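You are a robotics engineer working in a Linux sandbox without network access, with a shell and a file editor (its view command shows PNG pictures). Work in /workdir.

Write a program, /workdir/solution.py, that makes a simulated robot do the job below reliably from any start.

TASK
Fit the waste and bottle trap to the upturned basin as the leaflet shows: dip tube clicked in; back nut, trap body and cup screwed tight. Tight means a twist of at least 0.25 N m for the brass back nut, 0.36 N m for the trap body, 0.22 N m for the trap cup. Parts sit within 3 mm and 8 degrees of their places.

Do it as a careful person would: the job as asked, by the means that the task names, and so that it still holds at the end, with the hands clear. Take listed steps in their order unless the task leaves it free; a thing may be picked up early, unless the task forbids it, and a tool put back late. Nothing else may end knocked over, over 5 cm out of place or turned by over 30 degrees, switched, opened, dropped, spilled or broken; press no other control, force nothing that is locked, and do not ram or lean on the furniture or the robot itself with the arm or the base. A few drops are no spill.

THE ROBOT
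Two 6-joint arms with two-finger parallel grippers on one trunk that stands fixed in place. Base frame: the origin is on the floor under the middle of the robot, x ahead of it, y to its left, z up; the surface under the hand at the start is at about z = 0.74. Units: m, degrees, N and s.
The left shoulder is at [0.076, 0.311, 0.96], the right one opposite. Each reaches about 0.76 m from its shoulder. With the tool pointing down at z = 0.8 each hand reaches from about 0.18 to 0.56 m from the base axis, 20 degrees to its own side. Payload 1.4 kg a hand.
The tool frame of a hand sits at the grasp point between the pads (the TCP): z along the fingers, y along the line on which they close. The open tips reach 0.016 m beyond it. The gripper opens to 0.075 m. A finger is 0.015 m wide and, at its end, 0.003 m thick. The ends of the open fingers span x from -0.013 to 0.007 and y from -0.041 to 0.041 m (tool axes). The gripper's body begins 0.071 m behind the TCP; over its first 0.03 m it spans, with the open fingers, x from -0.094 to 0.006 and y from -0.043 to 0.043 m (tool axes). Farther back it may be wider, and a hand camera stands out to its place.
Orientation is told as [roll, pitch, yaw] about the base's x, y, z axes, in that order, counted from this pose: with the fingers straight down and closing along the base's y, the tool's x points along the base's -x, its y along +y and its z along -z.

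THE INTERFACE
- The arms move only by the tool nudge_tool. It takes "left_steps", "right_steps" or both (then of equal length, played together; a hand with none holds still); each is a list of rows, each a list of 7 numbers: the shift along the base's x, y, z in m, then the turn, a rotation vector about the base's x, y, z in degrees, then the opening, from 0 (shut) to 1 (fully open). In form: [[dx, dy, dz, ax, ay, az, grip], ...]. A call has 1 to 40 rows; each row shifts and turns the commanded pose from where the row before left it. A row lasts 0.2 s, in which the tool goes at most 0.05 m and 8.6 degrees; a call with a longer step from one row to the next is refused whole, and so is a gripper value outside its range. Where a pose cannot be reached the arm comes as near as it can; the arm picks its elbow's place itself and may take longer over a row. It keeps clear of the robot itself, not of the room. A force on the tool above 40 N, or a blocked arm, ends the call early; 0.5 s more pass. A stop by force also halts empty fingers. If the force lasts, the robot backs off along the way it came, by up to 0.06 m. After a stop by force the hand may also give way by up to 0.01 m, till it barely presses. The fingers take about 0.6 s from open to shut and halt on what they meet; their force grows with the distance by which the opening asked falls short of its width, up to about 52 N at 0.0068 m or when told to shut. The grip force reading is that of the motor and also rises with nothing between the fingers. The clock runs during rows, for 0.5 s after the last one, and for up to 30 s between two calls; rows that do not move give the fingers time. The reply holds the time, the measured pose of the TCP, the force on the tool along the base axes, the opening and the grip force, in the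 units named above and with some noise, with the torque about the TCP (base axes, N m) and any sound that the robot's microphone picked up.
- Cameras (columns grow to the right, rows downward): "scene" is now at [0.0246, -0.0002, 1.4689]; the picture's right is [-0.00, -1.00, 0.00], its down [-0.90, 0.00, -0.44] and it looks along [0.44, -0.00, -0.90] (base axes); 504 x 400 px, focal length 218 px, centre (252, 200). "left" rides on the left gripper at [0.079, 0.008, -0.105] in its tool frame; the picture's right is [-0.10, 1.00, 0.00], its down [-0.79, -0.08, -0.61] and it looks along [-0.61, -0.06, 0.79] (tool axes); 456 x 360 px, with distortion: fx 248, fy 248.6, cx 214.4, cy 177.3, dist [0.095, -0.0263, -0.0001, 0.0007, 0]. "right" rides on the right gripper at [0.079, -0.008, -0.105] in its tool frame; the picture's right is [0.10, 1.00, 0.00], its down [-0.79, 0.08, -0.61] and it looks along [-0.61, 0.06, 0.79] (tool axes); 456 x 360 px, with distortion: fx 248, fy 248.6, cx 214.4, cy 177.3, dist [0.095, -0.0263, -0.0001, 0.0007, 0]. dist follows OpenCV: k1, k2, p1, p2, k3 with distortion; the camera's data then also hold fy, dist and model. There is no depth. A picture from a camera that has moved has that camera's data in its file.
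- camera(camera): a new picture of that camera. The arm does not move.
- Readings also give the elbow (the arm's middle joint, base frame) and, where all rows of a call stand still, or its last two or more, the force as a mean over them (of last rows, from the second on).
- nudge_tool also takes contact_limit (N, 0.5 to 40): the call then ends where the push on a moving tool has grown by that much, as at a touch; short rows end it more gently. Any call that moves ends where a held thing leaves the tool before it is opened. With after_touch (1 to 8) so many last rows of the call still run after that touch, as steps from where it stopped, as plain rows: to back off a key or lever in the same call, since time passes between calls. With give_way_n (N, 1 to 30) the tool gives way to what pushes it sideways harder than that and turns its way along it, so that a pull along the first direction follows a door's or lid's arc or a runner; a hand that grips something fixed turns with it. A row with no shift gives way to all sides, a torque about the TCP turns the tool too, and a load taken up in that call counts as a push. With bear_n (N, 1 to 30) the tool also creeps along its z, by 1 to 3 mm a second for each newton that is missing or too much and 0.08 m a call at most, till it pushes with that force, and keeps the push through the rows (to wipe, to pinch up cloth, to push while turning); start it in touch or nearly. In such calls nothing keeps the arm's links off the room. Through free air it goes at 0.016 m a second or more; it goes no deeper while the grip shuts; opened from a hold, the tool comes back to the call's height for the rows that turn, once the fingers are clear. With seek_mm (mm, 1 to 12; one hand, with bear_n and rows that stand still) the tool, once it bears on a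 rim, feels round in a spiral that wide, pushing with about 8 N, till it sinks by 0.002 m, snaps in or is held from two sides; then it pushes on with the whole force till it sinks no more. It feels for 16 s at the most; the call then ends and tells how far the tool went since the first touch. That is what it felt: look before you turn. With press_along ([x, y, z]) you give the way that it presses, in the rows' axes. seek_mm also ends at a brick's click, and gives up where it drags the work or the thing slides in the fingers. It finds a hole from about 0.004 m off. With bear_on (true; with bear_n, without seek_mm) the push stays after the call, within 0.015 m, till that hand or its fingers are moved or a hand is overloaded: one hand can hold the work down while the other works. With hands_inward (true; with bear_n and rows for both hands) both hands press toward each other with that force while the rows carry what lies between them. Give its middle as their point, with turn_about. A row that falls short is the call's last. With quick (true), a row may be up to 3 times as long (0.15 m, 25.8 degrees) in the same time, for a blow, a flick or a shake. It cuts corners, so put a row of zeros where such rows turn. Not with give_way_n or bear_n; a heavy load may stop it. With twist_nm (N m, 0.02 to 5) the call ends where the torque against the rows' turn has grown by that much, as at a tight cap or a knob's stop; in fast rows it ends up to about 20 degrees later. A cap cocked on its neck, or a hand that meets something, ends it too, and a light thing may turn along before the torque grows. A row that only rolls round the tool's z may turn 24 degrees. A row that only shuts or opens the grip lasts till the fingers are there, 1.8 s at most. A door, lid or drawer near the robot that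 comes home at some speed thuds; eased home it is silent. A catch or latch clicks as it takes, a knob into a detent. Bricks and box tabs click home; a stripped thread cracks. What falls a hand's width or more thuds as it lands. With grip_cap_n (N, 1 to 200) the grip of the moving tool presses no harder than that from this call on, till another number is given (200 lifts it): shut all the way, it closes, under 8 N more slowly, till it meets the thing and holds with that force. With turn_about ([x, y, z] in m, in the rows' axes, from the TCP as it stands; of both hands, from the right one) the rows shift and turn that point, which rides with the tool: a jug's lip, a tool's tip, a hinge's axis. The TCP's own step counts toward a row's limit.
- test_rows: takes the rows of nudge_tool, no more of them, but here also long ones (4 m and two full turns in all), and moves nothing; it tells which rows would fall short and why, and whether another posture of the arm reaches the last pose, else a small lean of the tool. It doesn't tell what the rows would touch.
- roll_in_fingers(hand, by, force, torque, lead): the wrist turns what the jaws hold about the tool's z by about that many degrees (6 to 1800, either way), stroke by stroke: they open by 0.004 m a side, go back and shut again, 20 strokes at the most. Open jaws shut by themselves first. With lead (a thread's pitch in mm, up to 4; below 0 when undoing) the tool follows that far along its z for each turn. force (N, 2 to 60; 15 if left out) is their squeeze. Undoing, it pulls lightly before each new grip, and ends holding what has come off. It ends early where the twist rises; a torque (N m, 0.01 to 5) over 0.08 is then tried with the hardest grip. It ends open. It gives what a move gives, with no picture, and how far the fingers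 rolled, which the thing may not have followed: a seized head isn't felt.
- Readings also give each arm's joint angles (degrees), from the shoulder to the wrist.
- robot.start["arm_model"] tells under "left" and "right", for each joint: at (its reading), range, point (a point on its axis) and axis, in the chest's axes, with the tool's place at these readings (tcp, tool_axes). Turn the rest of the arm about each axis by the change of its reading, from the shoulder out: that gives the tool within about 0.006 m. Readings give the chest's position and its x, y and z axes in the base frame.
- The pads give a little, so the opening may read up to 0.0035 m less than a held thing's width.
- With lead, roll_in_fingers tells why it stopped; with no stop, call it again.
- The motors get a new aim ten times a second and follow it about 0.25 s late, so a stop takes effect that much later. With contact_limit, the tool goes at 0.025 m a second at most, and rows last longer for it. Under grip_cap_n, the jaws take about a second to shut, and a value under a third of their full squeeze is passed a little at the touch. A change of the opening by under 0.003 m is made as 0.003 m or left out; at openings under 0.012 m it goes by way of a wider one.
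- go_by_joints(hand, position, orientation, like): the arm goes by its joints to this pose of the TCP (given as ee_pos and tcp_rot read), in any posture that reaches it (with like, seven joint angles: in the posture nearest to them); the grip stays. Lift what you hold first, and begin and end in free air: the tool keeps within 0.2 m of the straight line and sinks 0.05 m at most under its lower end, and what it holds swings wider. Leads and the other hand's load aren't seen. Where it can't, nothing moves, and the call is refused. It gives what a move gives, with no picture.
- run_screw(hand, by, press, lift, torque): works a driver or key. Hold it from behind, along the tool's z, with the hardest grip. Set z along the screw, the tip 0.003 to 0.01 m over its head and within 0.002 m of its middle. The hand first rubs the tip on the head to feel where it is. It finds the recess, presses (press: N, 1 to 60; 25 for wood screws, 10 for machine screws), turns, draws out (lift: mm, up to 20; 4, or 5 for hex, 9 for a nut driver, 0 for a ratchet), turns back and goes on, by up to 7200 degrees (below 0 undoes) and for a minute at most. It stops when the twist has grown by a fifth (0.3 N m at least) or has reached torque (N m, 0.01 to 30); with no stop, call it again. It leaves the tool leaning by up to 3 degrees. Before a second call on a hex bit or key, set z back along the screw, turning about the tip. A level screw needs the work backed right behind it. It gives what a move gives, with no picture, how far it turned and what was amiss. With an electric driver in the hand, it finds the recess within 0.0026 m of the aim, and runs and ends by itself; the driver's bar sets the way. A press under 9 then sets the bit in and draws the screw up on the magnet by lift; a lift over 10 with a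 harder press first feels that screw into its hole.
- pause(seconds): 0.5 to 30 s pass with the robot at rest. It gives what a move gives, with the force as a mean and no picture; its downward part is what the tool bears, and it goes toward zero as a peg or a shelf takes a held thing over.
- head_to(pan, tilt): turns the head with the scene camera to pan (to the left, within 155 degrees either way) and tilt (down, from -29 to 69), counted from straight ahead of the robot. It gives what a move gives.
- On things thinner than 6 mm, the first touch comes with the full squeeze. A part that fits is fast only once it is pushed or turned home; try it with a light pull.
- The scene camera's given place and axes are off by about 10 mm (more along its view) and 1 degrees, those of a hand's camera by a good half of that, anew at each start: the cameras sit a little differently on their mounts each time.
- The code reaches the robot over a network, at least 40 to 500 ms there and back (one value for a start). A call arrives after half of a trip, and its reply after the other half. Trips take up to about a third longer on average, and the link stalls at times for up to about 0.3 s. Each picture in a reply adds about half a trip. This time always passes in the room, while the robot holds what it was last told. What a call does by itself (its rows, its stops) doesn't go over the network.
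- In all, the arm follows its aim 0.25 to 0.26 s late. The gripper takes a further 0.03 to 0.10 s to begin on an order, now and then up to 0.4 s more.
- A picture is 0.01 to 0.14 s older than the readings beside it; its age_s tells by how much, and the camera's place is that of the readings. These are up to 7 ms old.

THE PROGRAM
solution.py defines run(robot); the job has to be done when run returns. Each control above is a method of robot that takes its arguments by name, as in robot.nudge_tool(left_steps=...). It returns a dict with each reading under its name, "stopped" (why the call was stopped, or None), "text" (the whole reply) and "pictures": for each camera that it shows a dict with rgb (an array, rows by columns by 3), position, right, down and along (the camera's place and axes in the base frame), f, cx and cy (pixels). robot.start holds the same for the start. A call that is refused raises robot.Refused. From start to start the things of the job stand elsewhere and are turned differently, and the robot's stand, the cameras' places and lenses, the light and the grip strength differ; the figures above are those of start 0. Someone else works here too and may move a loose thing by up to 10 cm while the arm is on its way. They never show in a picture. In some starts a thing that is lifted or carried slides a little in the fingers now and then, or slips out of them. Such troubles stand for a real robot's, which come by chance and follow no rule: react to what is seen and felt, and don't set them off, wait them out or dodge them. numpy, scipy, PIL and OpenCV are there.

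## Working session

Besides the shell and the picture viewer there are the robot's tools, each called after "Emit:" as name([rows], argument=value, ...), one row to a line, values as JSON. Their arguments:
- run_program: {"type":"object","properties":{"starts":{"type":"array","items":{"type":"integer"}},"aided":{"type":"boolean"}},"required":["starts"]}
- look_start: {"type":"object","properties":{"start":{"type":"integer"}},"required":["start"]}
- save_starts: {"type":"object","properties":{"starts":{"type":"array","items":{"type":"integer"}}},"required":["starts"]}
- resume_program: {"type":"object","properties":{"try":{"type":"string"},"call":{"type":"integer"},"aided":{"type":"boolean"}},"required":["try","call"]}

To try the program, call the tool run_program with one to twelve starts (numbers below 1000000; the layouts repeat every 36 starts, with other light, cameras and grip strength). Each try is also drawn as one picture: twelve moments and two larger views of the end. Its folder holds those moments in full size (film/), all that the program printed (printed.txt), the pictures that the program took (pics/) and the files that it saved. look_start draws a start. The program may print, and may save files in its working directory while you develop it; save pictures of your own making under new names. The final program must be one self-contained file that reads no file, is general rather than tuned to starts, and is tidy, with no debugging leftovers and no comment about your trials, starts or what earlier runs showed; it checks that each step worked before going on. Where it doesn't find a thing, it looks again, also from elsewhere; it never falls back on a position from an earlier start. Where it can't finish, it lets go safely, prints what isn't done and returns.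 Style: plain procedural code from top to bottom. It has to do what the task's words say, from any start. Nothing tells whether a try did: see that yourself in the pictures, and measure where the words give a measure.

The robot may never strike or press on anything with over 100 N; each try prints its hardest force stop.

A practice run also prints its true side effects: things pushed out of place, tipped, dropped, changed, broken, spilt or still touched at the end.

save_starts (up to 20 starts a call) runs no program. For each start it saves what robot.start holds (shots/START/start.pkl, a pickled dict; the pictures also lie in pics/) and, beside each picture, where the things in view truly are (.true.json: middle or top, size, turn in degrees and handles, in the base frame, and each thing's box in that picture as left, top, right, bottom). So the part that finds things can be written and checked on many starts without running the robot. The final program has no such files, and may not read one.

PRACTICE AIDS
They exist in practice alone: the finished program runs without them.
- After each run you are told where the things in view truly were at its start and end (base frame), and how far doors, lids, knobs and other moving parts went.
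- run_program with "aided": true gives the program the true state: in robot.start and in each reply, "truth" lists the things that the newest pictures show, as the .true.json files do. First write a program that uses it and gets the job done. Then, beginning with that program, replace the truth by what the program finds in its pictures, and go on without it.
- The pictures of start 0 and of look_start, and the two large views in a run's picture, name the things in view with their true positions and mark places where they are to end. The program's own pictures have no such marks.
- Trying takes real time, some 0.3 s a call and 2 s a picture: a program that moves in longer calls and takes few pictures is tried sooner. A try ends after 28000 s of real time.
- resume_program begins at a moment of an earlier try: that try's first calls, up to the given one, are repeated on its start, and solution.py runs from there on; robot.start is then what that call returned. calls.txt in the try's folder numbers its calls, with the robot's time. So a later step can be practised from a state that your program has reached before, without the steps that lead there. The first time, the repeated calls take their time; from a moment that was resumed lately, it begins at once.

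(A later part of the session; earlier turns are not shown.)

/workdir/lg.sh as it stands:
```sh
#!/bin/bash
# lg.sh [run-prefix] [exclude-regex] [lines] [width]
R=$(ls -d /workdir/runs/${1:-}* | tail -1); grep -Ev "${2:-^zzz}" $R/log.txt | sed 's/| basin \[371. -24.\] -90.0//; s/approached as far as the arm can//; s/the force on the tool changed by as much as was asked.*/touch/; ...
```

```bash
cd /workdir && cat src/s6_handle.py src/s7_fit.py
```

```text
# ---------------------------------------------------------------- taking and putting down

def held_shape(hand):
    name = kind(S['held'][hand][0])
    flat = min(1, (width(hand) + (-0.0006 if name == 'red' else 0.0005)) / ACROSS[name]) if name in SQUEEZED else 1
    return [dict(s, oval=np.array([1 + 0.35 * (1 - flat), flat, 1])) for s in SHAPE[name]]


def held_pose(hand):
    (p, R), (_, c, A) = pose(hand), S['held'][hand]
    return p + R @ c, R @ A


def check_held(hand, view=None):
    """See how the part sits in the fingers. Gives by how many degrees it has tipped in them."""
    key, c, A = S['held'][hand]
    name, view = kind(key), view or look(hand)
    p, R = view['p'], view['R']
    own = dict(view, eye=(view['eye'] - p) @ R, axes=view['axes'] @ R)
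    others = [(shape, (c1 - p) @ R, R.T @ A1) for shape, c1, A1 in stack() if apart(c1, p) < 0.05]
    pad = np.array([0, 0, 0.01])
    for tips, span in (((0,), 0.006), ((0, -12, 12, -25, 25, -40, 40), 0.018)):
        poses = [(pad + Y @ (c - pad), Y @ A) for Y in turn(np.radians(tips)[:, None] * [0, 1, 0])]
        fit = locate(own, name, poses, span, ([0.004, 0.0008, 0.004], [1.5, 5, 3]), others, (0.97, 1, 1.03), held_shape(hand))
        if fit['match'] > 0.5:
            break
    seen = fit['match'] > 0.3 and colour_fits(own, name, fit)
    tipped = np.degrees(np.arccos(min(1, fit['A'][:, 2] @ A[:, 2])))
    say('  held', view['n'], '%.2f' % fit['match'], mm(fit['c'] - c), 'tip %.1f w %.1f' % (tipped, width(hand) * 1e3), '' if seen else fit.get('dbg2', 'unseen'))  # dev
    if width(hand) < S['across'] - 0.006 and not (seen and name in SQUEEZED):
        S['lost at'] = held_pose(hand)[0]
        del S['held'][hand]
        raise RuntimeError(f'the {key} slipped out of the fingers')
    if seen:
        S['held'][hand] = key, fit['c'], fit['A']
    return tipped * seen


def close_on(hand, key, across, least=0.0):
    """Shut the fingers on a part, and note how it is held."""
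    name, (p, R) = kind(key), pose(hand)
    opening = max(SQUEEZED[name], least) if name in SQUEEZED else 0
    reached = set_grip(hand, opening, FORCE[name], 6)
    if min(abs(reached - across), abs(reached - (opening or across))) > 0.0045:
        say('  bad width', width(hand))  # dev
        set_grip(hand, opening_for(across))
        return False
    c, A = S['things'].pop(key)
    if name in SQUEEZED:
        A = A @ yawed(yaw_of(A.T @ R[:, 1]) - 90)
    S['held'][hand], S['across'] = (key, (c - p) @ R, R.T @ A), across
    return True


def let_go(hand, rise):
    key = S['held'][hand][0]
    S['things'][key] = held_pose(hand)
    del S['held'][hand]
    set_grip(hand, opening_for(S['across']))
    if rise:
        lift(hand, rise)


def reach_over(key):
    """Plan a move and bring the hand over the part, till the part is seen where the plan took it to be."""
    for _ in range(5):
        if key not in S['things']:
            find_again(key, S['lost at'])
        grasp, place = plan_move(key)
        hand, (c, A) = grasp['hand'], grasp['part']
        S['things'][key], S['visit'] = (c, A), S['visit'] + 1
        S['grip'][hand] = opening_for(grasp['across']) / OPEN
        p, R = tool_at(grasp['hold'], c, A)
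        back = at_height(unit(at_height(R[:, 0], 0)) * np.array([0.025, 0.012, 0])[:, None], 0.045)
        move_to(hand, p + back[(ease(hand, p + back, np.tile(R, (3, 1, 1))).clip(None, 3)).argmax()], R)
        if not sight(look(hand), key, 0.03):
            S['lost at'] = S['things'].pop(key)[0]
        elif apart(S['things'][key][0], c) < 0.012 and np.linalg.norm(turn_of(S['things'][key][1] @ A.T)) < 0.2:
            return grasp, place
    raise RuntimeError(f'the {key} does not stay where it is seen')


def pick(key, grasp):
    hand, name = grasp['hand'], kind(key)
    straight = 0.025 if is_lying(S['things'][key][1]) else HEIGHT[name] - TIPS[name][0]
    p, R = tool_at(grasp['hold'], *S['things'][key])
    bias = stroke(hand, p + UP * 0.015, R, p, max(0, straight - 0.015))
    if not sight(look(hand), key, 0.01):
        lift(hand, 0.04)
        raise RuntimeError(f'the {key} is no longer under the hand')
    p, R = tool_at(grasp['hold'], *S['things'][key])
    fingers = in_room(finger_points(grasp['across']), p, R)
    touch = min(gap_to_ground(fingers).min(), distance(SHAPE['basin'], *S['things']['basin'], fingers).min()) < 0.0015
    come_to(hand, p + UP * 0.003 * touch, R, p, straight, bias, 0.0014)
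    if touch:
        spiral(hand, 0, 0.0045)
    if not close_on(hand, key, grasp['across'], 0 if touch else PAST_RAILS):
        lift(hand, 0.05)
        raise RuntimeError(f'the fingers missed the {key}')
    _, c, A = S['held'][hand]
    S['held'][hand] = key, c + [0, grasp['hold'][0][1] - c[1], 0], A
    if name == 'red' and not touch:
        go(hand, p + UP * 0.009, R, step=0.005, rest=0)
        set_grip(hand, SQUEEZED[name], FORCE[name])
    over_stack = (TOP[key] + 0.02 - (p + R @ c)[2]) * (apart(p, on_axis(0)) < 0.05)
    go(hand, p + UP * max(0.05, over_stack), R, step=0.007)
    check_held(hand)


def put_down(hand, c, A):
    key = S['held'][hand][0]
    p, R = tool_at(S['held'][hand][1:], c, A)
    move_to(hand, p + UP * 0.045, R)
    check_held(hand)
    p, R = tool_at(S['held'][hand][1:], c, A)
    come_to(hand, p + UP * 0.004, R, c, 0, stroke(hand, p + UP * 0.016, R, c), 0.0025)
    spiral(hand, 0, 0.0055)
    let_go(hand, 0.05)
    S['things'][key] = laid_flat(kind(key), *S['things'][key])


def set_aside(hand):
    """Put what a hand holds down on a free spot."""
    key, c, A = S['held'][hand]
    S['things'][key] = held_pose(hand)[0], np.eye(3)
    _, grasp, *place = plan_shift(key, [dict(hand=hand, cost=0, across=S['across'], hold=(c, A))])
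    del S['things'][key]
    if not grasp:
        raise RuntimeError(f'there is no room to put the {key} down')
    put_down(hand, *place)


def sits_firmly(hand):
    """Whether a part is still deep and straight enough in the fingers to be fitted."""
    key, c, A = S['held'][hand]
    height, tips = HEIGHT[kind(key)], ((finger_points(width(hand))[:, :3] - c) @ A[:, 2]).min()
    return height - tips > min(0.005, height / 2) and fitting_cost(hand, key, (c, A)) < 100


def take(key):
    """Get a part into a hand that can fit it, standing it up or passing it over on the way. Gives that hand."""
    for _ in range(5):
        grasp, place = reach_over(key)
        pick(key, grasp)
        if not place:
            return grasp['hand']
        put_down(grasp['hand'], *place)
    raise RuntimeError(f'no good grasp of the {key} was found')


def look_for(key, place, span=0.1):
    """Look round a place on the table, and on the basin if that is near."""
    name, view, basin = kind(key), view_of(place, 0.28), on_axis(SEAT['first rubber'])
    if view and recognise(view, {key: ways_to_rest(name, place, True)}, span):
        return True
    on_basin = [(c + UP * (basin[2] - 0.006 - TABLE), A) for c, A in ways_to_rest(name, basin, True)]
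    view = apart(place, basin) < 0.2 and view_of(basin, 0.26)
    return view and recognise(view, {key: on_basin}, 0.1)


def find_again(key, last):
    """Look for a part on the waste and round its last place, then where the head sees something, then everywhere."""
    say(' find again', key)  # dev
    S['visit'] += 1
    if last is not None:
        last, on_board = at_height(last, TABLE), level_at(last) == RAIL_TOP
        for side in (50, -45, 0) if apart(last, on_axis(0)) < 0.06 else ():
            view = look_at(nearer_hands(last)[0], on_axis(TOP[key]), 0.16, side, 45)
            if view and recognise(view, {key: ways_to_hang(key)}, 0.025):
                return
        if not on_board and look_for(key, last):
            return
    overview()
    if last is not None and on_board:
        S['things'][key] = at_height(last, RAIL_TOP), np.eye(3)
        moved = follow_board()
        last = S['things'].pop(key)[0]
        if look_for(key, last, 0.04 if moved else 0.1):
            return
    everywhere = sorted(GRID[25:150:35, 60:-60:40].reshape(-1, 3), key=lambda p: apart(p, on_axis(0) if last is None else last))
    for place in likely_places()[:5] + everywhere:
        if look_for(key, place):
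            return
    raise RuntimeError(f'the {key} was not found')
# ---------------------------------------------------------------- fitting

SHOULDER_TOP = 0.856  # where the waste's wide thread begins
THREAD_START = dict(nut=0.8545, body=0.8685, cup=0.93)
PITCH = 0.0024
TIGHT = dict(nut=0.25, body=0.36, cup=0.22)
TWIST_AIM = dict(nut=0.5, body=0.6, cup=0.42)


def sight_stack(view, span):
    """Find the waste's axis again: by its bore, or by the trap body once that is on."""
    if 'body' not in S['fitted']:
        return sight_waste(view, span)
    fit = locate(view, 'body', [S['things']['body']], span, (0.015, [2, 2, 5]), stack('body'))
    say('  stack', view['n'], '%.2f' % fit['match'], mm(fit['c'] - S['things']['body'][0]), 'lean %.1f' % lean_of(fit['A'][:, 2]))  # dev
    if fit['match'] < 0.35 or fit['seen'] < 40:
        return False
    note_axis(view, fit['c'] + fit['A'][:, 2] * 0.06, SEAT['body'] + 0.06, fit['match'] + 0.3, fit['A'][:, 2])
    return True


def find_stack_again(hand):
    say(' find stack again')  # dev
    for reach, side in ((0.26, 0), (0.26, 50), (0.3, -50)):
        view = look_at(hand, S['things']['waste'][0], reach, side, 30)
        if view and sight_stack(without_load(view), 0.12):
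            return
    raise RuntimeError('the waste was not found again')


def without_load(view):
    if view['hand'] not in S['held']:
        return view
    _, c, A = S['held'][view['hand']]
    covered = shadow(view, held_shape(view['hand']), view['p'] + view['R'] @ c, view['R'] @ A)
    return dict(view, free=view['free'] * (1 - cv2.dilate(covered, np.ones((5, 5)))))


def viewpoint(hand, heading):
    """A pose close over the stack from which the camera sees its top past the held part."""
    key, c, A = S['held'][hand]
    shifts = np.stack(combine(np.arange(-0.07, 0.021, 0.01), np.arange(-0.06, 0.061, 0.015), np.arange(0.024, 0.07, 0.01)), 1)
    p, R = tool_over((c, A), on_axis(TOP[key]) + shifts @ yawed(heading).T, heading)
    R, spokes = np.tile(R, (len(p), 1, 1)), yawed(np.arange(0, 360, 30))[..., 0]
    rims = [(0.029, 0.93), (0.029, 0.9)] if 'body' in S['fitted'] else [(0.017, WASTE_TOP)]
    target = (np.vstack([on_axis(z) + r * spokes for r, z in rims]) - p[:, None]) @ R[0]
    eye, axes = S['mount'][hand]
    sight_lines = eye + (target - eye)[..., None, :] * np.linspace(0.3, 0.98, 50)[:, None]
    hidden = distance(held_shape(hand), c, A, sight_lines).min(-1) < 0.002
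    v = (target - eye) @ axes.T
    hidden |= (v[..., 1] / v[..., 2] < -0.62) | (abs(target[..., 1]) > width(hand) / 2) & (v[..., 1] / v[..., 2] > -0.15)
    slant = lean_of(unit(target.mean(1) - eye) @ R[0].T)
    cost = 20 * hidden.mean(1) + 30 * np.linalg.norm(shifts, axis=1) + 0.15 * (slant - 52).clip(0)
    best = (cost + posture_cost(hand, p, R, (0,))).argmin()
    say('    viewpoint', mm(shifts[best]), 'hidden %.2f slant %.0f' % (hidden[best].mean(), slant[best])) if key in ('body', 'tube', 'blue', 'cup') else None  # dev
    return p[best], R[best]


def aim(hand):
    """Hold the part over the stack and see both in one picture. Gives the heading at which to set it on."""
    for _ in range(5):
        before = S['things']['waste'][0]
        heading = bearing(hand, before) + HEADING
        move_to(hand, *viewpoint(hand, heading))
        view = look(hand)
        tipped = check_held(hand, view)
        if not sits_firmly(hand):
            raise RuntimeError(f'the {S["held"][hand][0]} has slid in the fingers')
        if not sight_stack(without_load(view), 0.025):
            find_stack_again(hand)
        elif apart(before, S['things']['waste'][0]) < 0.008 and tipped < 8:
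            return heading
    raise RuntimeError('the waste does not stay where it is seen')


def tips_below(hand):
    """How far the fingertips reach below the foot of the part they hold."""
    tips = in_room(finger_points(width(hand)), *pose(hand))[:, 2].min()
    return max(0, held_pose(hand)[0][2] - tips)


def line_up(hand, heading, height, straight=0.0, inward=0.0):
    """Bring the held part's foot to the axis at this height."""
    foot = on_axis(height) - inward * yawed(heading)[:, 0]
    p, R = tool_over(S['held'][hand][1:], foot, heading)
    come_to(hand, p, R, foot, straight, stroke(hand, p + UP * 0.009, R, foot, max(0, straight - 0.009)), 0.0008)
    S['touched'] += 1
    spy(hand, 'lined')  # dev


def lower(hand, depth, degrees=10):
    """Carry the held part down the axis; where it does not go, take it back up."""
    spiral(hand, degrees, depth)
    say('    lowered, held up %.1f w %.1f' % (held_up_by(hand) * 1e3, width(hand) * 1e3))  # dev
    if held_up_by(hand) > 0.0035:
        raise RuntimeError(f'the {S["held"][hand][0]} does not go down')


def round_out(hand, depth):
    """Lower a ring that is pressed oval till what it goes over has made it round."""
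    lower(hand, depth, 5)
    if width(hand) < 0.054:
        raise RuntimeError(f'the {S["held"][hand][0]} did not go over')


def slide_on(hand, key):
    """Washers and the collar are carried all the way down: dropped, they would jam."""
    name = kind(key)
    heading, under = aim(hand), tips_below(hand)
    line_up(hand, heading, WASTE_TOP + under + 0.003)
    (round_out if name in SQUEEZED else lower)(hand, under + 0.012)
    lower(hand, WASTE_TOP - 0.009 - SHOULDER_TOP + 0.007)
    if check_held(hand) > 10:
        raise RuntimeError(f'the {key} caught on the waste')
    spiral(hand, 10, max(0, held_pose(hand)[0][2] - tips_below(hand) - on_axis(SEAT[key] + 0.001)[2]))
    spy(hand, 'down')  # dev
    let_go(hand, 0.07)


def lay_red(hand):
    """The red washer is laid on the waste's top, then pushed to the middle with the fingers."""
    heading = aim(hand)
    _, c, A = S['held'][hand]
    tilt = np.degrees(np.arctan2(-A[0, 2], -A[2, 2]))
    line_up(hand, heading, WASTE_TOP + tips_below(hand) + 0.004)
    spiral(hand, 0, 0.0035)
    let_go(hand, 0.01)
    centre_red(hand, tilt)


def centre_red(hand, tilt):
    S['grip'][hand], foot = 0.062 / OPEN, on_axis(SEAT['red'])
    spy(hand, 'red', 'red')  # dev
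    for side in (1, -1):
        headings = bearing(hand, foot) + side * np.arange(45, 0, -5)
        p, R = pinch_pose('red', foot, headings, tilt, -0.005)
        best = (posture_cost(hand, p, R, (0, 0.03)).clip(0, 99) + np.arange(len(p)) / 2).argmin()
        go(hand, p[best] + UP * 0.03, R[best])
        come_to(hand, p[best], R[best], foot, 0.008, stroke(hand, p[best] + UP * 0.012, R[best], foot), 0.0015)
        set_grip(hand, 0, 6, 8)
        set_grip(hand, 0.062)
        lift(hand, 0.03)


def click_tube(hand):
    line_up(hand, aim(hand), SEAT['tube'] + 0.013, 0.042)
    lower(hand, 0.01)
    set_grip(hand, 0, 35)
    for force in (14, 20, 26, 32):
        spiral(hand, 0, 0.001, force)
        say('    push', force, S['reply'][hand + '_contact_force'], '%.1f' % (held_up_by(hand) * 1e3), mm(held_pose(hand)[0] - on_axis(SEAT['tube'])))  # dev
        if 'snap' in S['heard'] or 'click' in S['heard']:
            spiral(hand, 0, -0.002)
            return let_go(hand, 0.05)
    spiral(hand, 0, -0.002)
    raise RuntimeError('the tube did not click in')


def seat_blue(hand):
    """The blue ring goes over the tube, which makes it round, and then over the body's upper thread."""
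    heading = aim(hand)
    under = tips_below(hand)
    line_up(hand, heading, TOP['blue'] + under + 0.003)
    round_out(hand, under + 0.014)
    set_grip(hand, SQUEEZED['blue'], 45)
    for inward in (0.001, 0.002, 0.0):
        view = look(hand)
        check_held(hand, view)
        sight_stack(without_load(view), 0.006)
        under = tips_below(hand)
        line_up(hand, heading, TOP['tube'] + under + 0.002, 0.0, inward)
        spiral(hand, 12, TOP['tube'] + under + 0.002 - SEAT['blue'] - 0.002)
        spy(hand, 'blue %.1f' % (held_up_by(hand) * 1e3))  # dev
        if held_up_by(hand) < 0.004 and check_held(hand) < 8:
            return let_go(hand, 0.06)
        spiral(hand, -12, -0.02)
    raise RuntimeError('the blue ring does not go over the thread')


def start_thread(hand, key):
    """Set a threaded part on its thread and turn it, pressing, till a light pull does not lift it."""
    heading = aim(hand)
    height = WASTE_TOP + 0.003 if key != 'cup' else THREAD_START[key] + 0.004
    line_up(hand, heading, height, 0.01 * (key == 'cup'))
    spiral(hand, 12, height - THREAD_START[key] + 0.001, 2)
    spy(hand, 'on %.1f' % (held_up_by(hand) * 1e3))  # dev
    line, turns = S['line'], np.arange(5, 66, 5)
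    spiral(hand, turns[:max(1, np.cumprod(ease(hand, *helix(line['p'], line['R'], line['axis'], -turns, 0 * turns)) > 4).sum())][-1], 0.0005, 5)
    spy(hand, 'turned')  # dev
    down = pose(hand)[0][2]
    spiral(hand, 0, -0.012)
    check_held(hand)
    say('    pulled up %.1f' % ((pose(hand)[0][2] - down) * 1e3))  # dev
    if pose(hand)[0][2] - down > 0.0045:
        raise RuntimeError(f'the {key} did not catch its thread')
    S['foot'] = THREAD_START[key] - 0.0005
    spiral(hand, 0, 0.01)
    let_go(hand, 0.04)
    S['things'][key] = on_axis(S['foot']), yawed(yaw_of(S['things'][key][1][:, 0]))


def screwing_posture(key):
    """The hand and tilt that give long strokes round the axis, with the first and the last heading."""
    foot, found = on_axis(SEAT[key]), []
    for hand in SIDE:
        headings = bearing(hand, foot) + np.arange(85, -86, -5)
        for tilt in range(5, 56, 5):
            p, R = pinch_pose(key, foot, headings, tilt, TIPS[key][0])
            good = np.min([ease(hand, p + UP * rise, R) for rise in (0, 0.045)], 0) > 5
            good &= room(hand, solve(hand, p, R), hand_points(OPEN), [key, 'waste', *S['fitted']])[0] > 0.012
            first, last = 17 - np.cumprod(good[17::-1]).sum() + 1, 17 + np.cumprod(good[17:]).sum() - 1
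            span = headings[first] - headings[last]
            if span >= 75:
                cost = (150 - min(span, 150)) / 12 + ((tilt - 15) / 10) ** 2 + 2 * (hand not in S['out'])
                degrees = (120 if span >= 135 else 60) if key == 'nut' else min(120, span - 20)
                end = (headings[first] + headings[last] - degrees) / 2 + min(5, (span - degrees) / 2 - 2)
                found.append((cost, hand, tilt, end + degrees, end))
    if not found:
        raise RuntimeError(f'no hand can turn the {key}')
    say(' screwing', key, '%.1f %s tilt %d from %d to %d' % min(found))  # dev
    return min(found)[1:]


def sight_screwed(view, key):
    """Follow a part that is on its thread: where its axis is, and how it is turned. Gives how much higher it is seen."""
    S['touched'] += 1
    if key == 'nut' and not sight_waste(view, 0.012):
        return None
    view, (c, A) = placed(view), S['things'][key]
    poses = [(on_axis(S['foot']), A @ yawed(yaw)) for yaw in ((0, -15, 15) if SYMMETRY[key] else (0,))]
    fit = locate(view, key, poses, 0.012, (0.004, [1, 1, 6]), stack(), (0.97, 1, 1.03))
    off = fit['c'] - on_axis(S['foot'])
    say('    sight', view['n'], '%.2f' % fit['match'], mm(off), 'z %.1f' % (S['foot'] * 1e3), true_rel(key, c[2]), np.degrees(S['line']['bias']).round(1)) if DEV.get('offs') or fit['match'] < 0.4 or np.linalg.norm(off) > 0.003 else None  # dev
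    if fit['match'] < 0.3:
        return None
    if key != 'nut':
        note_axis(view, middle_of(key, fit['c'], fit['A']), S['foot'] + HEIGHT[key] / 2, fit['match'] + 0.2)
    S['things'][key] = on_axis(S['foot']), yawed(yaw_of(fit['A'][:, 0]))
    return off[2]


def regrasp(hand, key, tilt, heading, bias):
    """Come down round a part on the axis and shut the fingers on it."""
    for _ in range(4):
        c = S['things'][key][0]
        p, R = pinch_pose(key, c, heading, tilt, TIPS[key][0] + 0.001)
        come_to(hand, p, R, c, HEIGHT[key] - TIPS[key][0], bias, 0.0018)
        bias = S['line']['bias']
        if sight_screwed(look(hand), key) is None:
            lift(hand, 0.05)
            find_stack_again(hand)
            S['things'][key] = on_axis(S['foot']), S['things'][key][1]
        elif np.linalg.norm((S['things'][key][0] - c) * [1, 1, 2]) < 0.003:
            S['line'].update(axis=S['things'][key][0], p=p + S['things'][key][0] - c)
            if close_on(hand, key, ACROSS[key]):
                return bias
    raise RuntimeError(f'the fingers keep missing the {key}')


def tighten(hand, key, free):
    """Inch on while the twist rises. free is what it reads on the running thread."""
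    set_grip(hand, 0, 45)
    twists = []
    for step in range(12):
        spiral(hand, 2.5, 0)
        twists.append(twist(hand) - free)
        if twists[-1] > TWIST_AIM[key] or step >= 5 and twists[-1] < 0.15:
            break
    say('    twist', 'free %.2f' % free, *['%.2f' % t for t in twists])  # dev
    return twists[-1] > 1.4 * TIGHT[key]


def screw(key):
    hand, tilt, first, last = screwing_posture(key)
    S['grip'][hand], bias, free, turned = opening_for(ACROSS[key]) / OPEN, None, [], 0
    while turned < 6 * 360:
        c, A = S['things'][key]
        heading = first - ((first + 10 - yaw_of(A[:, 0]) - 30) % 60 - 10) * (key == 'nut')
        p, R = pinch_pose(key, c, heading, tilt, TIPS[key][0])
        if bias is None:
            move_to(hand, p + UP * 0.04, R)
            sight_screwed(look(hand), key)
            p, R = pinch_pose(key, S['things'][key][0], heading, tilt, TIPS[key][0])
            bias = stroke(hand, p + UP * 0.015, R, c)
        else:
            back = np.linspace(0, 1, 16)[1:]
            follow(hand, solve(hand, *helix(*pose(hand), c, back * (heading - heading_of(pose(hand)[1])), (back * 0.08).clip(0, 0.02))), rest=0)
        bias = regrasp(hand, key, tilt, heading, bias)
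        c, A = held_pose(hand)
        began = heading_of(pose(hand)[1])
        through = spiral(hand, heading - last, PITCH * (heading - last) / 360, twist_nm=0.3, rest=2)
        rest = np.median(free) if free else 0.1
        tight = (not through or twist(hand) > rest + 0.15) and tighten(hand, key, rest)
        free += [twist(hand)] * through
        degrees = wrap(began - heading_of(pose(hand)[1]))
        turned += max(degrees, 20)
        let_go(hand, 0)
        S['foot'] = max(SEAT[key], S['foot'] - PITCH * degrees / 360)
        S['things'][key] = on_axis(S['foot']), yawed(yaw_of(A[:, 0]) - degrees)
        if tight:
            say('  tight after %d z %.1f' % (turned, c[2] * 1e3), 'free', *['%.2f' % f for f in free])  # dev
            return lift(hand, 0.05)
    S['foot'], S['lost at'] = None, S['things'].pop(key)[0]
    raise RuntimeError(f'the {key} does not come tight')


def seated(key):
    """Look whether a part sits in its place."""
    name, foot = kind(key), on_axis(SEAT[key])
    poses = [(foot, yawed(yaw)) for yaw in range(0, SYMMETRY[name] or 1, 15)]
    for hand, side in zip(sorted(S['out']) * 3, (50, -45, 0)):
        view = look_at(hand, foot + UP * HEIGHT[name], 0.15, side, 50)
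        if not view:
            continue
        fit = locate(view, name, poses, 0.012, (0.008, 5), stack(), (0.96, 1, 1.04))
        if key not in ('body', 'cup') and sight_stack(view, 0.015):
            fit['c'] = placed(view)['p'] + placed(view)['R'] @ view['R'].T @ (fit['c'] - view['p'])
        off = fit['c'] - on_axis(SEAT[key])
        good = fit['match'] > 0.3 and colour_fits(view, name, fit) and abs(off[2]) < 0.004 and lean_of(fit['A'][:, 2]) < 8
        say(' seated', key, view['n'], good, '%.2f' % fit['match'], mm(off), 'lean %.1f' % lean_of(fit['A'][:, 2]), true_rel(name, SEAT[key]), fit.get('dbg2') if not good else '')  # dev
        if good:
            S['things'][key] = on_axis(SEAT[key]), yawed(yaw_of(fit['A'][:, 0]))
            return True
    return False
```

```bash
cd /workdir && cat src/s4_find.py
```

```text
# ---------------------------------------------------------------- finding things

WASTE_TOP = 0.872
RAIL_TOP = 0.754
ON_BOARD = {'first rubber': (0.09, -ROW), 'white': (0, -ROW), 'second rubber': (-0.09, -ROW), 'red': (0.05, ROW),
            'blue': (-0.05, ROW)}
LOOSE = ('collar', 'nut', 'body', 'tube', 'cup')
HEIGHT = dict(rubber=0.006, white=0.003, red=0.003, blue=0.004, collar=0.02, nut=0.011, body=0.07, tube=0.08, cup=0.048)
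SYMMETRY = dict.fromkeys(HEIGHT, 0) | dict(collar=360, nut=60, body=360)  # degrees after which a part looks the same
AXIS_HEIGHT, DROOP = dict(body=0.0294, tube=0.016, cup=0.03), dict(body=-12.5, tube=0, cup=0)  # of parts on their side


def overview(tilt=55):
    """A picture of the whole table from the head, with the arms out of the way."""
    for hand in sorted(S['out']):
        park(hand)
    S['reply'] = S['robot'].head_to(pan=0, tilt=tilt)
    note(S['reply'])  # dev
    reply = S['robot'].camera(camera='scene')
    view = make_view(reply['pictures']['scene'])
    keep_picture(view, reply)  # dev
    S['head'] = read_table(dict(view, eye=view['eye'] + S['head shift']))


def board_shadow(view):
    (c, A), covered = S['board'], np.zeros(view['grey'].shape, np.uint8)
    corners = c + np.array([(1, 1), (1, -1), (-1, -1), (-1, 1)]) * (BOARD + 0.004) @ A[:, :2].T + UP * 0.006
    rim = np.linspace(corners, np.roll(corners, 1, 0), 12).reshape(-1, 3)
    rim = rim[(rim - view['eye']) @ view['axes'][2] > 0.03]
    if len(rim) > 2:
        cv2.fillConvexPoly(covered, cv2.convexHull(np.round(project(view, rim)).astype(np.int32)), 1)
    return covered


def read_table(view):
    """Adds to a view what differs from the table's green, and where neither the basin nor the board covers it."""
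    rows, columns = np.indices(view['grey'].shape)
    X = on_level(view, np.dstack([columns, rows]), TABLE)
    area = (abs(X[..., 0] - 0.45) < 0.3) & (abs(X[..., 1]) < 0.8) & (view['free'] > 0)
    bare = np.ones_like(area)
    if 'basin' in S['things']:
        sight_lines = X[..., None, :] + (view['eye'] - X)[..., None, :] * np.linspace(0.02, 0.7, 12)[:, None]
        bare = (distance(SHAPE['basin'], *S['things']['basin'], sight_lines).min(-1) > 0.008) & (board_shadow(view) == 0)
    return dict(view, off=off_table(view, area), bare=bare)


def from_above(values, height=0.0):
    """A map of the head's picture, laid out on the grid of the table."""
    return sample(values.astype(np.float32), project(S['head'], GRID + UP * height))


def ring_mean(values, inner, outer):
    r = np.hypot(*np.mgrid[-40:41, -40:41]) * CELL
    kernel = ((r >= inner) & (r <= outer)).astype(np.float32)
    return cv2.filter2D(values, -1, kernel / kernel.sum())


def wooden():
    tan = S['head']['warm'] - S['head']['cool']
    return from_above((tan - np.median(tan[S['head']['off'] < 0.5]) > 0.2) & (S['head']['off'] > 2), 0.008)


def find_basin():
    steel, green = from_above(S['head']['off'] > 0.9, 0.02) * (1 - wooden()), from_above(S['head']['off'] < 0.9)
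    score = (ring_mean(steel, 0, 0.115) + ring_mean(green, 0.14, 0.16)) * (abs(GRID[..., 0] - 0.48) < 0.24)
    say('basin', mm(GRID.reshape(-1, 3)[score.argmax()]), '%.2f' % score.max())  # dev
    return at_height(GRID.reshape(-1, 3)[score.argmax()], WASTE_TOP) if score.max() > 1.1 else None


def find_board():
    """The washer board's middle and axes, either way round."""
    boards, wood = [], cv2.morphologyEx((wooden() > 0.5).astype(np.uint8), cv2.MORPH_CLOSE, np.ones((5, 5)))
    for contour in cv2.findContours(wood, cv2.RETR_EXTERNAL, cv2.CHAIN_APPROX_NONE)[0]:
        box = cv2.boxPoints(cv2.minAreaRect(contour))[:, ::-1] * CELL + GRID[0, 0, :2]
        short, long = sorted([box[1] - box[0], box[2] - box[1]], key=np.linalg.norm)
        sizes = np.array([np.linalg.norm(long), np.linalg.norm(short), cv2.contourArea(contour) * CELL ** 2])
        wrong = abs(sizes / [*2 * BOARD, 4 * BOARD.prod()] - 1).sum()
        boards.append((wrong, np.r_[box.mean(0), TABLE], yawed(yaw_of(long))))
    wrong, *board = min(boards, key=lambda b: b[0], default=(1, None))
    say('board', mm(board[0]), '%.0f %.2f' % (yaw_of(board[1][:, 0]), wrong)) if wrong < 1 else None  # dev
    return board if wrong < 0.5 else None


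def find_basin_and_board():
    basin, board = find_basin(), find_board()
    if basin is None or board is None:
        return False
    (middle, A), head = board, S['head']
    grey_rings = ring_mean(from_above(head['cool'] - head['warm'] + head['light'], 0.015), 0.022, 0.031)
    if on_grid(grey_rings, middle + A[:, 1] * ROW) > on_grid(grey_rings, middle - A[:, 1] * ROW):
        A = A @ yawed(180)
    S['board'] = middle, A
    S['things'].update(basin=(basin, np.eye(3)), waste=(basin, np.eye(3)))
    for key, place in ON_BOARD.items():
        S['things'][key] = at_height(middle + A[:, :2] @ place, RAIL_TOP), np.eye(3)
    return True


def follow_board():
    """Whether the head sees the board elsewhere than it was; the washers on it have then gone with it."""
    (c0, A0), (c, A) = S['board'], find_board() or S['board']
    Y = yawed(wrap(2 * yaw_of(A0.T @ A[:, 0])) / 2)
    moved = apart(c, c0) > 0.025 or abs(yaw_of(Y[:, 0])) > 8
    if moved:
        move_board(c - c0, Y)
    return moved


def unexplained():
    """The pixels of the head's picture that show something other than the table, the board and the known parts."""
    head, known = S['head'], board_shadow(S['head'])
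    for key, (c, A) in S['things'].items():
        known |= shadow(head, SHAPE[kind(key)], c, A)
    return (head['off'] > 1) & (cv2.dilate(known, np.ones((7, 7))) == 0)


def map_clutter():
    """Note where the table is not free. Things at its back may be as tall as the leaflets."""
    green = from_above(S['head']['off'] < 1) > 0.5
    green = cv2.morphologyEx(green.astype(np.uint8), cv2.MORPH_OPEN, np.ones((5, 5)))
    table = np.zeros_like(green)
    cv2.fillConvexPoly(table, cv2.convexHull(cv2.findNonZero(green)), 1)
    table = np.maximum.accumulate(cv2.erode(table, np.ones((7, 7))), 0)
    taken = cv2.morphologyEx((from_above(unexplained()) > 0.5) * table, cv2.MORPH_OPEN, np.ones((3, 3)))
    count, blobs = cv2.connectedComponents(taken)
    large = (np.bincount(blobs.ravel(), minlength=count) * CELL ** 2 > 0.025)[blobs] * taken
    small, big, tall, S['edge'] = [cv2.distanceTransform(1 - cells, cv2.DIST_L2, 5) * CELL
                                   for cells in (taken, large, large * (GRID[..., 0] > 0.58), 1 - table)]
    S['clutter'] = [(small, TABLE + 0.06), (big, 0.875), (tall, 1.01)]


def likely_places():
    """Places where the head sees something small that is not yet known, the likeliest first."""
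    taken = from_above(unexplained(), 0.012)
    score = np.minimum(ring_mean(taken, 0, 0.032), 0.6) - 0.8 * ring_mean(taken, 0.055, 0.075) + 0.1 * ring_mean(taken, 0, 0.04)
    score *= np.where(S['clutter'][1][0] > 0, 1, 0.5) * (S['edge'] > 0)
    score *= (np.minimum(*[apart(GRID, shoulder) for shoulder in SHOULDER.values()]) < 0.78) & (abs(GRID[..., 1]) < 0.7)
    places = []
    while score.max() > 0.1 and len(places) < 12:
        places.append(GRID.reshape(-1, 3)[score.argmax()] + UP * 0.012)
        say('  likely', mm(places[-1][:2]), '%.2f' % score.max()) if DEV['quiet'] else None  # dev
        score[apart(GRID, places[-1]) < 0.055] = 0
    return places


def nearer_hands(p):
    return sorted(SIDE, key=lambda hand: apart(p, SHOULDER[hand]))


def lying_at(name, middle, yaw, side=1):
    """The pose of a long part on its side. side: 1 with the trap body's outlet to the left of its axis, else -1."""
    z = yawed(yaw)[:, 0]
    x = np.cross(UP, z) * side
    A = turn(z * side * np.radians(DROOP[name])) @ np.c_[x, np.cross(z, x), z]
    return at_height(middle, TABLE + AXIS_HEIGHT[name]) - z * HEIGHT[name] / 2, A


def laid_flat(name, c, A):
    """The resting pose on the table that is nearest to this one."""
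    if is_lying(A):
        return lying_at(name, middle_of(name, c, A), yaw_of(A[:, 2]), -1 if A[2, 1] < 0 else 1)
    return at_height(c, TABLE), yawed(yaw_of(A[:, 0]))


def ways_to_rest(name, place, fallen=False):
    """Poses in which a part may lie on the table or the board: as it is laid out, or also as it may fall."""
    yaws, sides = range(0, SYMMETRY[name] or 1, 20), (1, -1) if fallen and name == 'body' else (1,)
    upright = [(at_height(place, level_at(place)), yawed(yaw)) for yaw in yaws]
    if name not in DROOP or name == 'cup' and not fallen:
        return upright
    lying = [lying_at(name, place, yaw, side) for yaw in range(0, 180 if name == 'tube' else 360, 15) for side in sides]
    return lying + upright * fallen


def ways_to_hang(key):
    """Poses in which a part may have stuck on the waste."""
    name = kind(key)
    leans = [np.eye(3)] + [turn(np.radians(lean) * v) for lean in (12, 26) for v in yawed(np.arange(0, 360, 60))[..., 0]]
    return [(on_axis(z), B @ yawed(yaw)) for z in (SEAT[key] + 0.003, TOP[key] - 0.008)
            for B in leans[:7 if SYMMETRY[name] else None] for yaw in range(0, SYMMETRY[name] or 1, 30)]


def is_perched(c, A):
    """Whether a part lies otherwise than flat on the table or the board."""
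    return 10 < lean_of(A[:, 2]) < 70 or apart(c, S['things']['basin'][0]) < 0.115


def middle_of(name, c, A):
    return c + A[..., 2] * HEIGHT[name] / 2


def is_lying(A):
    return lean_of(A[:, 2]) > 45


def colour_fits(view, name, fit):
    """Whether the pixels that a fit covers have the part's colour."""
    core = (shadow(view, SHAPE[name], fit['c'], fit['A']) > 0) & (view['free'] > 0)
    if core.sum() < 30:
        return False
    around = (cv2.dilate(core.astype(np.uint8), np.ones((15, 15))) > core) & (view['free'] > 0)
    tan, light = [np.median(v[core]) - np.median(v[around]) for v in (view['warm'] - view['cool'], view['light'])]
    fit['dbg2'] = tan, light  # dev
    return dict(nut=tan > 0.3, rubber=light < -0.1, white=light > 0.1, blue=tan < -0.2, red=True).get(name, tan < 0.3)


def believable(view, name, fit):
    return fit['match'] > 0.3 and fit['agreement'] > 0.55 and fit['seen'] > 25 and colour_fits(view, name, fit)


def level_at(place):
    """The height at which a thing rests there: on the table, or on the rails of the board."""
    c, A = S['board']
    return RAIL_TOP if (abs((place - c) @ A)[:2] < BOARD).all() else TABLE


def note_place(view, key, fit):
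    """Take a fit as the place of a resting part, and learn about the arm from it."""
    name, c, A = kind(key), fit['c'], fit['A']
    label, match = f'{key} {S["visit"]}', fit['match'] + 0.15 * (name != 'nut')
    if is_perched(c, A):
        S['things'][key] = c, A
    elif is_lying(A):
        middle = learn(view, label, middle_of(name, c, A), TABLE + AXIS_HEIGHT[name], match)
        A = placed(view)['R'] @ view['R'].T @ A
        S['things'][key] = laid_flat(name, middle - A[:, 2] * HEIGHT[name] / 2, A)
    else:
        c = learn(view, label, c, level_at(c), match, A[:, 2])
        S['things'][key] = c, yawed(yaw_of(placed(view)['R'] @ view['R'].T @ A[:, 0]))
    say('  seen', view['n'], key, '%.2f %.2f' % (fit['match'], fit['agreement']), 'raw z %.1f lean %.1f' % (fit['c'][2] * 1e3, lean_of(fit['A'][:, 2])), mm(c), true_off(key))  # dev


def move_board(shift, Y=np.eye(3), but=None):
    middle, axes = S['board']
    for key, (c, A) in S['things'].items():
        if key in ON_BOARD and key != but and level_at(c) == RAIL_TOP:
            S['things'][key] = middle + shift + Y @ (c - middle), Y @ A
    S['board'] = middle + shift, Y @ axes


def sight(view, key, span):
    """Find a resting part again, near its last place and about as it was turned."""
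    name, (c, A) = kind(key), S['things'][key]
    view = read_table(view) if name in LOOSE else view
    middle, turns = middle_of(name, c, A), (0, -15, 15) if SYMMETRY[name] or is_lying(A) else (0,)
    fit = locate(view, name, [helix(c, A, middle, degrees, 0) for degrees in turns], span, (0.015, 4), stack())
    if not believable(view, name, fit):
        say('  NOT seen', view['n'], key, '%.2f %.2f' % (fit['match'], fit['agreement']), fit.get('dbg2'), true_off(key))  # dev
        return False
    note_place(view, key, fit)
    shift = at_height(S['things'][key][0] - c, 0)
    if key in ON_BOARD and level_at(c) == RAIL_TOP and np.linalg.norm(shift) < 0.03:
        move_board(shift, but=key)
    return True


def recognise(view, choices, span):
    """Which of these parts, each with its possible poses, is in the picture. Notes where it is."""
    found, table = [], read_table(view)
    for key, poses in choices.items():
        name = kind(key)
        seen = table if name in LOOSE else view
        fit = locate(seen, name, poses, span, (0.02, 6), stack(), (0.93, 1, 1.07))
        middle = middle_of(name, fit['c'], fit['A'])
        known = any(np.linalg.norm((middle - middle_of(kind(k), *S['things'][k])) * [1, 1, 3]) < 0.03
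                    for k in S['things'] if kind(k) in HEIGHT and (k not in S['fitted'] or kind(k) == name))
        if believable(seen, name, fit) and not known and fit['match'] > 0.42 * is_perched(fit['c'], fit['A']):
            found.append((fit['match'] + fit['agreement'], key, fit))
    say('  nothing', view['n'], 'at', mm(poses[0][0]), '%.2f %.2f' % (fit['match'], fit['agreement']), known, fit.get('dbg2')) if not found else None  # dev
    if found:
        note_place(view, *max(found, key=lambda f: f[0])[1:])
    return bool(found)


def view_of(place, reach):
    for hand in nearer_hands(place):
        view = look_at(hand, place, reach)
        if view:
            return view


def on_axis(z):
    """The point of the waste's axis at this height, allowing for how high the waste was last seen to be."""
    return S['things']['waste'][0] + UP * np.asarray(z - WASTE_TOP)[..., None]


def stack(but=None):
    """The shapes of the waste and of what is fitted on it."""
    return [(SHAPE[kind(key)], *S['things'][key]) for key in ['waste', *S['fitted']] if key != but]


def set_axis(c):
    """The waste is here, and with it the basin and all that is fitted."""
    shift = c - S['things']['waste'][0]
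    for key in ['basin', 'waste', *S['fitted']]:
        S['things'][key] = S['things'][key][0] + shift, S['things'][key][1]


def note_axis(view, point, level, match, normal=None):
    """Take a sighting of a point on the waste's axis."""
    expected = at_height(S['things']['waste'][0], level)
    if np.linalg.norm(np.cross(unit(point - view['eye']), expected - view['eye'])) > 0.012 and S['surveyed']:
        S['touched'] += 1
    set_axis(learn(view, f'waste {S["touched"]}', point, level, match, normal) + UP * (WASTE_TOP - level))


def sight_waste(view, span):
    fit = find_bore(view, S['things']['waste'][0], span)
    found = fit['match'] > 0.45 and abs(fit['c'][2] - WASTE_TOP) < 0.035
    if found:
        note_axis(view, fit['c'], WASTE_TOP, fit['match'])
    say('  waste', view['n'], view['hand'], '%.2f' % fit['match'], mm(S['things']['waste'][0]), 'b %.2f' % S['errors'][view['hand']][12]) if not DEV.get('screwing') or fit['match'] < 0.8 else None  # dev
    return found


def survey():
    """Find everything, and learn how far each arm is from where it reads to be."""
    for tilt in (55, 48, 62):
        overview(tilt)
        if find_basin_and_board():
            break
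    else:
        raise RuntimeError('the basin and the washer board were not found')
    map_clutter()
    places, from_head, seen = likely_places(), S['things']['waste'][0], 0
    for hand in SIDE:
        for reach, side, slant in ((0.22, 0, 25), (0.15, 60, 45), (0.15, -60, 45), (0.14, 0, 50)):
            view = look_at(hand, S['things']['waste'][0], reach, side, slant)
            seen += bool(view and sight_waste(view, 0.06 if reach > 0.2 else 0.03))
    if seen < 2:
        raise RuntimeError('the waste was not found')
    S['surveyed'] = True
    shift = S['head shift'] = at_height(S['things']['waste'][0] - from_head, 0)
    S['head']['eye'] = S['head']['eye'] + shift
    move_board(shift)
    for place in places[:len(LOOSE) + 1]:
        missing = [key for key in LOOSE if key not in S['things']]
        view = missing and view_of(place + shift, 0.22)
        if view:
            recognise(view, {key: ways_to_rest(key, place + shift) for key in missing}, 0.04)
    for key in LOOSE:
        if key not in S['things']:
            find_again(key, None)
    map_clutter()
```

Emit:
run_program(starts=[35], aided=true)

```text
start 35: the program ran to its end; ended at 2725 s after 841 calls; force stops 8, the hardest at 51 N; side effects: trap dip is still touched; picture: runs/060_start35/film.png
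truly, at the start (base frame, m): upturned steel basin middle [0.364, -0.079, 0.806], turned -177.0 degrees; thick rubber washer middle [0.33, 0.306, 0.757], turned -86.0 degrees; grey overflow collar middle [0.258, -0.29, 0.75], turned 87.0 degrees; thick rubber washer middle [0.343, 0.127, 0.757], turned -86.0 degrees; white plastic washer middle [0.336, 0.216, 0.755], turned -86.0 degrees; small red washer middle [0.432, 0.173, 0.755], turned -86.0 degrees; blue sealing ring middle [0.424, 0.273, 0.756], turned -86.0 degrees; brass back nut middle [0.276, -0.501, 0.745], turned -49.0 degrees; trap body middle [0.306, -0.385, 0.766], turned 179.0 degrees; grey dip tube middle [0.429, -0.564, 0.756], turned -142.0 degrees; trap cup middle [0.456, -0.352, 0.764], turned -154.0 degrees; washer board middle [0.382, 0.22, 0.747], turned -86.0 degrees
truly, at the end (base frame, m): upturned steel basin middle [0.339, -0.177, 0.806], turned 180.0 degrees; thick rubber washer middle [0.339, -0.177, 0.839], turned -86.0 degrees; grey overflow collar middle [0.345, -0.167, 0.826], turned 58.0 degrees; thick rubber washer middle [0.339, -0.177, 0.813], turned -127.0 degrees; white plastic washer middle [0.339, -0.177, 0.843], turned -103.0 degrees; blue sealing ring middle [0.27, -0.235, 0.808], turned -77.0 degrees; brass back nut middle [0.339, -0.177, 0.85], turned 65.0 degrees; trap body middle [0.344, -0.19, 0.895], turned -69.0 degrees; grey dip tube middle [0.339, -0.177, 0.916], turned 142.0 degrees; trap cup middle [0.456, -0.352, 0.764], turned -154.0 degrees; thread tape spool middle [0.35, 0.72, 0.748], turned -90.0 degrees; washer board middle [0.382, 0.22, 0.747], turned -86.0 degrees
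```

```bash
cd /workdir && ./lg.sh 060 'mount|waste [0-9]|  seen |lowered| plan |held .*tip [0-4]\.|down' 130 170
```

```text
basin [376.0 -84.0 740.0] 1.98
board [384.6 212.4 740.0] 94 0.06
== first rubber call 31 t89
    spy 19 lined {-1 -2 883 t3 y-98} foot 880.0
 seated first rubber 22 True 0.79 [-0.4 1.7 -0.0] lean 0.8 {0 0 813 t0 y-122} 
== collar call 57 t167
    spy 27 lined {-2 11 884 t1 y93} foot 874.9
 seated collar 30 True 0.77 [-0.2 0.2 -0.7] lean 0.4 {5 9 826 t0 y63} 
== second rubber call 80 t229
    spy 35 lined {-2 1 886 t4 y-55} foot 881.9
 seated second rubber 38 True 0.63 [0.1 -0.7 0.2] lean 0.3 {0 -1 839 t0 y-80} 
== white call 105 t305
    spy 43 lined {0 1 882 t4 y-66} foot 880.7
 seated white 46 True 0.61 [-0.3 0.8 1.3] lean 1.5 {1 0 843 t0 y-96} 
== nut call 129 t369
    spy 51 lined {-1 1 880 t1 y86} foot 874.9
    spy 52 on 0.3 {0 0 860 t0 y74} foot 853.5
    spy 53 turned {0 0 859 t0 y9} foot 853.0
    pulled up 2.2
 screwing nut 0.0 right tilt 15 from 100 to -19
   !! c228 stopped in row 20 (right hand): twist
    twist free 0.10 0.16 0.42 0.47 0.63
  tight after 1379 z 844.4 free 0.10 0.12 0.10 0.08 0.08 0.08 0.08 0.10 0.09 0.14 0.13
 seated nut 68 True 0.50 [-0.5 -1.2 1.5] lean 3.2 {0 0 850 t0 y67} 
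== red call 237 t755
    spy 73 lined {-3 1 881 t3 y-25} foot 875.7
    spy 74 red {-2 0 872 t4 y-25} foot 870.0
 seated red 75 True 0.68 [0.5 0.0 0.2] lean 1.5 {0 0 870 t0 y-24} 
== body call 277 t889
    viewpoint [10.0 -45.0 24.0] hidden 0.00 slant 30
    spy 84 lined {-8 13 909 t0 y126} foot 875.8
    spy 85 on 2.8 {-6 13 903 t0 y114} foot 870.2
    spy 86 turned {9 11 903 t0 y49} foot 869.1
    pulled up 1.7
 screwing body 0.0 right tilt 15 from 100 to -19
   !! c328 stopped in row 3 (right hand): the held thing left the tool
   !! c390 stopped in row 11 (right hand): twist
    twist free 0.11 0.02 0.05 0.03 0.04 0.01 0.02
   !! c403 stopped in row 30 (right hand): twist
    twist free 0.11 0.36 0.65
  tight after 1202 z 859.1 free 0.12 0.13 0.15 0.11 0.11 0.12 0.07 0.11 0.11
 seated body 100 True 0.60 [-0.5 -0.8 2.7] lean 0.1 {5 -14 895 t0 y-68} 
== tube call 410 t1366
   way score -0.012
    viewpoint [-10.0 -60.0 24.0] hidden 0.00 slant 37
  stack 108 0.58 [-0.8 0.0 3.0] lean 0.5
    spy 109 lined {0 -4 930 t179 y152} foot 888.8
== retry tube call 441 t1475
    viewpoint [-20.0 -60.0 24.0] hidden 0.00 slant 40
  stack 111 0.60 [0.1 -2.4 1.8] lean 0.3
    spy 112 lined {0 -5 930 t179 y152} foot 889.1
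== retry tube call 451 t1510
    viewpoint [-20.0 -60.0 24.0] hidden 0.00 slant 40
  stack 114 0.60 [-0.6 -1.7 2.3] lean 0.1
    spy 115 lined {0 -4 931 t179 y152} foot 889.3
== retry tube call 459 t1533
    viewpoint [-20.0 -60.0 24.0] hidden 0.00 slant 40
  stack 117 0.61 [0.4 -1.7 2.2] lean 0.1
    spy 118 lined {1 -5 930 t179 y152} foot 888.5
== retry tube call 469 t1568
    viewpoint [-20.0 -60.0 24.0] hidden 0.00 slant 38
  stack 124 0.60 [-1.4 -0.8 2.6] lean 0.1
    spy 125 lined {0 -3 930 t179 y152} foot 888.5
   !! c497 heard: snap
    push 14 [2.0, 0.3, 18.1] -5.6 [1.0 1.0 -3.6]
  stack 126 0.52 [0.3 -1.7 2.4] lean 0.6
 seated tube 126 True 0.67 [-1.0 -6.8 0.2] lean 3.7 {0 0 916 t180 y142} 
== blue call 502 t1669
    viewpoint [-20.0 -30.0 24.0] hidden 0.00 slant 50
 TROUBLE the blue slipped out of the fingers
== retry blue call 514 t1715
   !! c515 heard: thud
 find again blue
  nothing 131 at [366.3 -80.4 920.9] 0.47 1.00 False (np.float32(-0.03462243), np.float32(0.54130316))
  nothing 132 at [366.3 -80.4 920.9] 0.19 1.00 False None
  nothing 133 at [366.3 -80.4 920.9] 0.22 1.00 False None
  nothing 134 at [332.7 -96.2 740.0] 0.52 1.00 False (np.float32(-0.044213533), np.float32(-0.07752323))
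  nothing 135 at [366.3 -80.4 804.1] 0.52 1.00 False None
  nothing 137 at [352.0 -636.0 740.0] 0.26 1.00 False None
  nothing 138 at [752.0 -504.0 740.0] 0.10 1.00 False None
  nothing 139 at [584.0 -524.0 740.0] 0.17 1.00 False None
  nothing 140 at [584.0 -60.0 740.0] 0.26 1.00 False None
  nothing 141 at [432.0 -632.0 740.0] 0.32 1.00 False (np.float32(-0.043411613), np.float32(-0.07414627))
  nothing 142 at [340.0 -140.0 740.0] 0.45 1.00 False (np.float32(-0.18458986), np.float32(-0.09987497))
  nothing 143 at [366.3 -80.4 804.1] 0.61 1.00 False (np.float32(0.016826868), np.float32(-0.43466043))
  nothing 144 at [340.0 20.0 740.0] 0.08 1.00 False None
  nothing 145 at [366.3 -80.4 804.1] 0.55 1.00 False None
   way score -0.008
    OFF [-0.6 1.8 10.8] [-1.4  1.4  1.4 -1.4 -0.1  1.2]
   !! c565 stopped in row 1 (right hand): the force on the tool passed its limit at 40 N (the readings are from after the stop)
  bad width 0.0698
 TROUBLE the fingers missed the blue
== retry blue call 567 t1885
  held 151 0.32 [-11.3 -15.4 -7.6] tip 21.1 w 38.2 (np.float32(0.1752863), np.float32(-0.1721363))
 TROUBLE the blue slipped out of the fingers
== retry blue call 580 t1928
 find again blue
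   way score -0.027
   !! c590 left hand out of reach, : row 15 (row 15: the arm would meet the robot's body; short by 0.022 m and 2.0 degrees)
   !! c591 left hand out of reach, : row 15 (row 15: the arm would meet the robot's body; short by 0.025 m and 3.0 degrees)
   !! c592 left hand out of reach, : row 15 (row 15: the arm would meet the robot's body; short by 0.027 m and 3.0 degrees)
   !! c593 left hand out of reach, : row 1 (row 1: the arm would meet the robot's body; short by 0.009 m and 4.0 degrees)
   !! c594 left hand out of reach, : row 1 (row 1: the arm would meet the robot's body; short by 0.013 m and 6.0 degrees)
   !! c595 left hand out of reach, : row 1 (row 1: the arm would meet the robot's body; short by 0.016 m and 6.0 degrees)
   !! c596 left hand out of reach, : row 1 (row 1: the arm would meet the robot's body; short by 0.017 m and 6.0 degrees)
   !! c597 left hand out of reach, : row 1 (row 1: the arm would meet the robot's body; short by 0.019 m and 6.0 degrees)
    OFF [-0.5 -6.0 6.7] [ 0.3  1.4  0.2 -0.3  0.8 -0.4]
  held 155 0.28 [-9.4 2.4 -9.9] tip 21.9 w 39.2 unseen
 TROUBLE the blue slipped out of the fingers
== retry blue call 600 t1981
 find again blue
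   way score -0.015
   way score -0.029
   !! c611 left hand out of reach, : row 15 (row 15: the arm would meet the robot's body; short by 0.015 m and 2.0 degrees)
   !! c612 left hand out of reach, : row 12 (row 12: the arm would meet the robot's body; short by 0.004 m and 1.0 degrees)
   !! c613 left hand out of reach, : row 12 (row 12: the arm would meet the robot's body; short by 0.003 m and 1.0 degrees)
   !! c614 left hand out of reach, : row 11 (row 11: the arm would meet the robot's body; short by 0.004 m and 1.0 degrees)
   !! c615 left hand out of reach, : row 11 (row 11: the arm would meet the robot's body; short by 0.003 m and 1.0 degrees)
   !! c616 left hand out of reach, : row 10 (row 10: the arm would meet the robot's body; short by 0.003 m and 1.0 degrees)
   !! c617 left hand out of reach, : row 10 (row 10: the arm would meet the robot's body; short by 0.003 m and 1.0 degrees)
   !! c618 left hand out of reach, : row 10 (row 10: the arm would meet the robot's body; short by 0.003 m and 1.0 degrees)
    OFF [2.2 2.6 3.6] [ 0.   1.4  0.4 -0.8  0.2 -1.4]
  held 159 0.26 [-8.9 5.7 -8.2] tip 22.6 w 38.9 unseen
 TROUBLE the blue slipped out of the fingers
== retry blue call 621 t2051
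 find again blue
   way score -0.010
   !! c631 right hand out of reach, : row 15 (row 15: the arm would meet the robot's body; short by 0.003 m and 0.0 degrees)
   !! c632 right hand out of reach, : row 14 (row 14: the arm would meet the robot's body; short by 0.003 m and 1.0 degrees)
   !! c633 right hand out of reach, : row 12 (row 12: the arm would meet the robot's body; short by 0.004 m and 2.0 degrees)
841 2725.1 s nudge_tool
```

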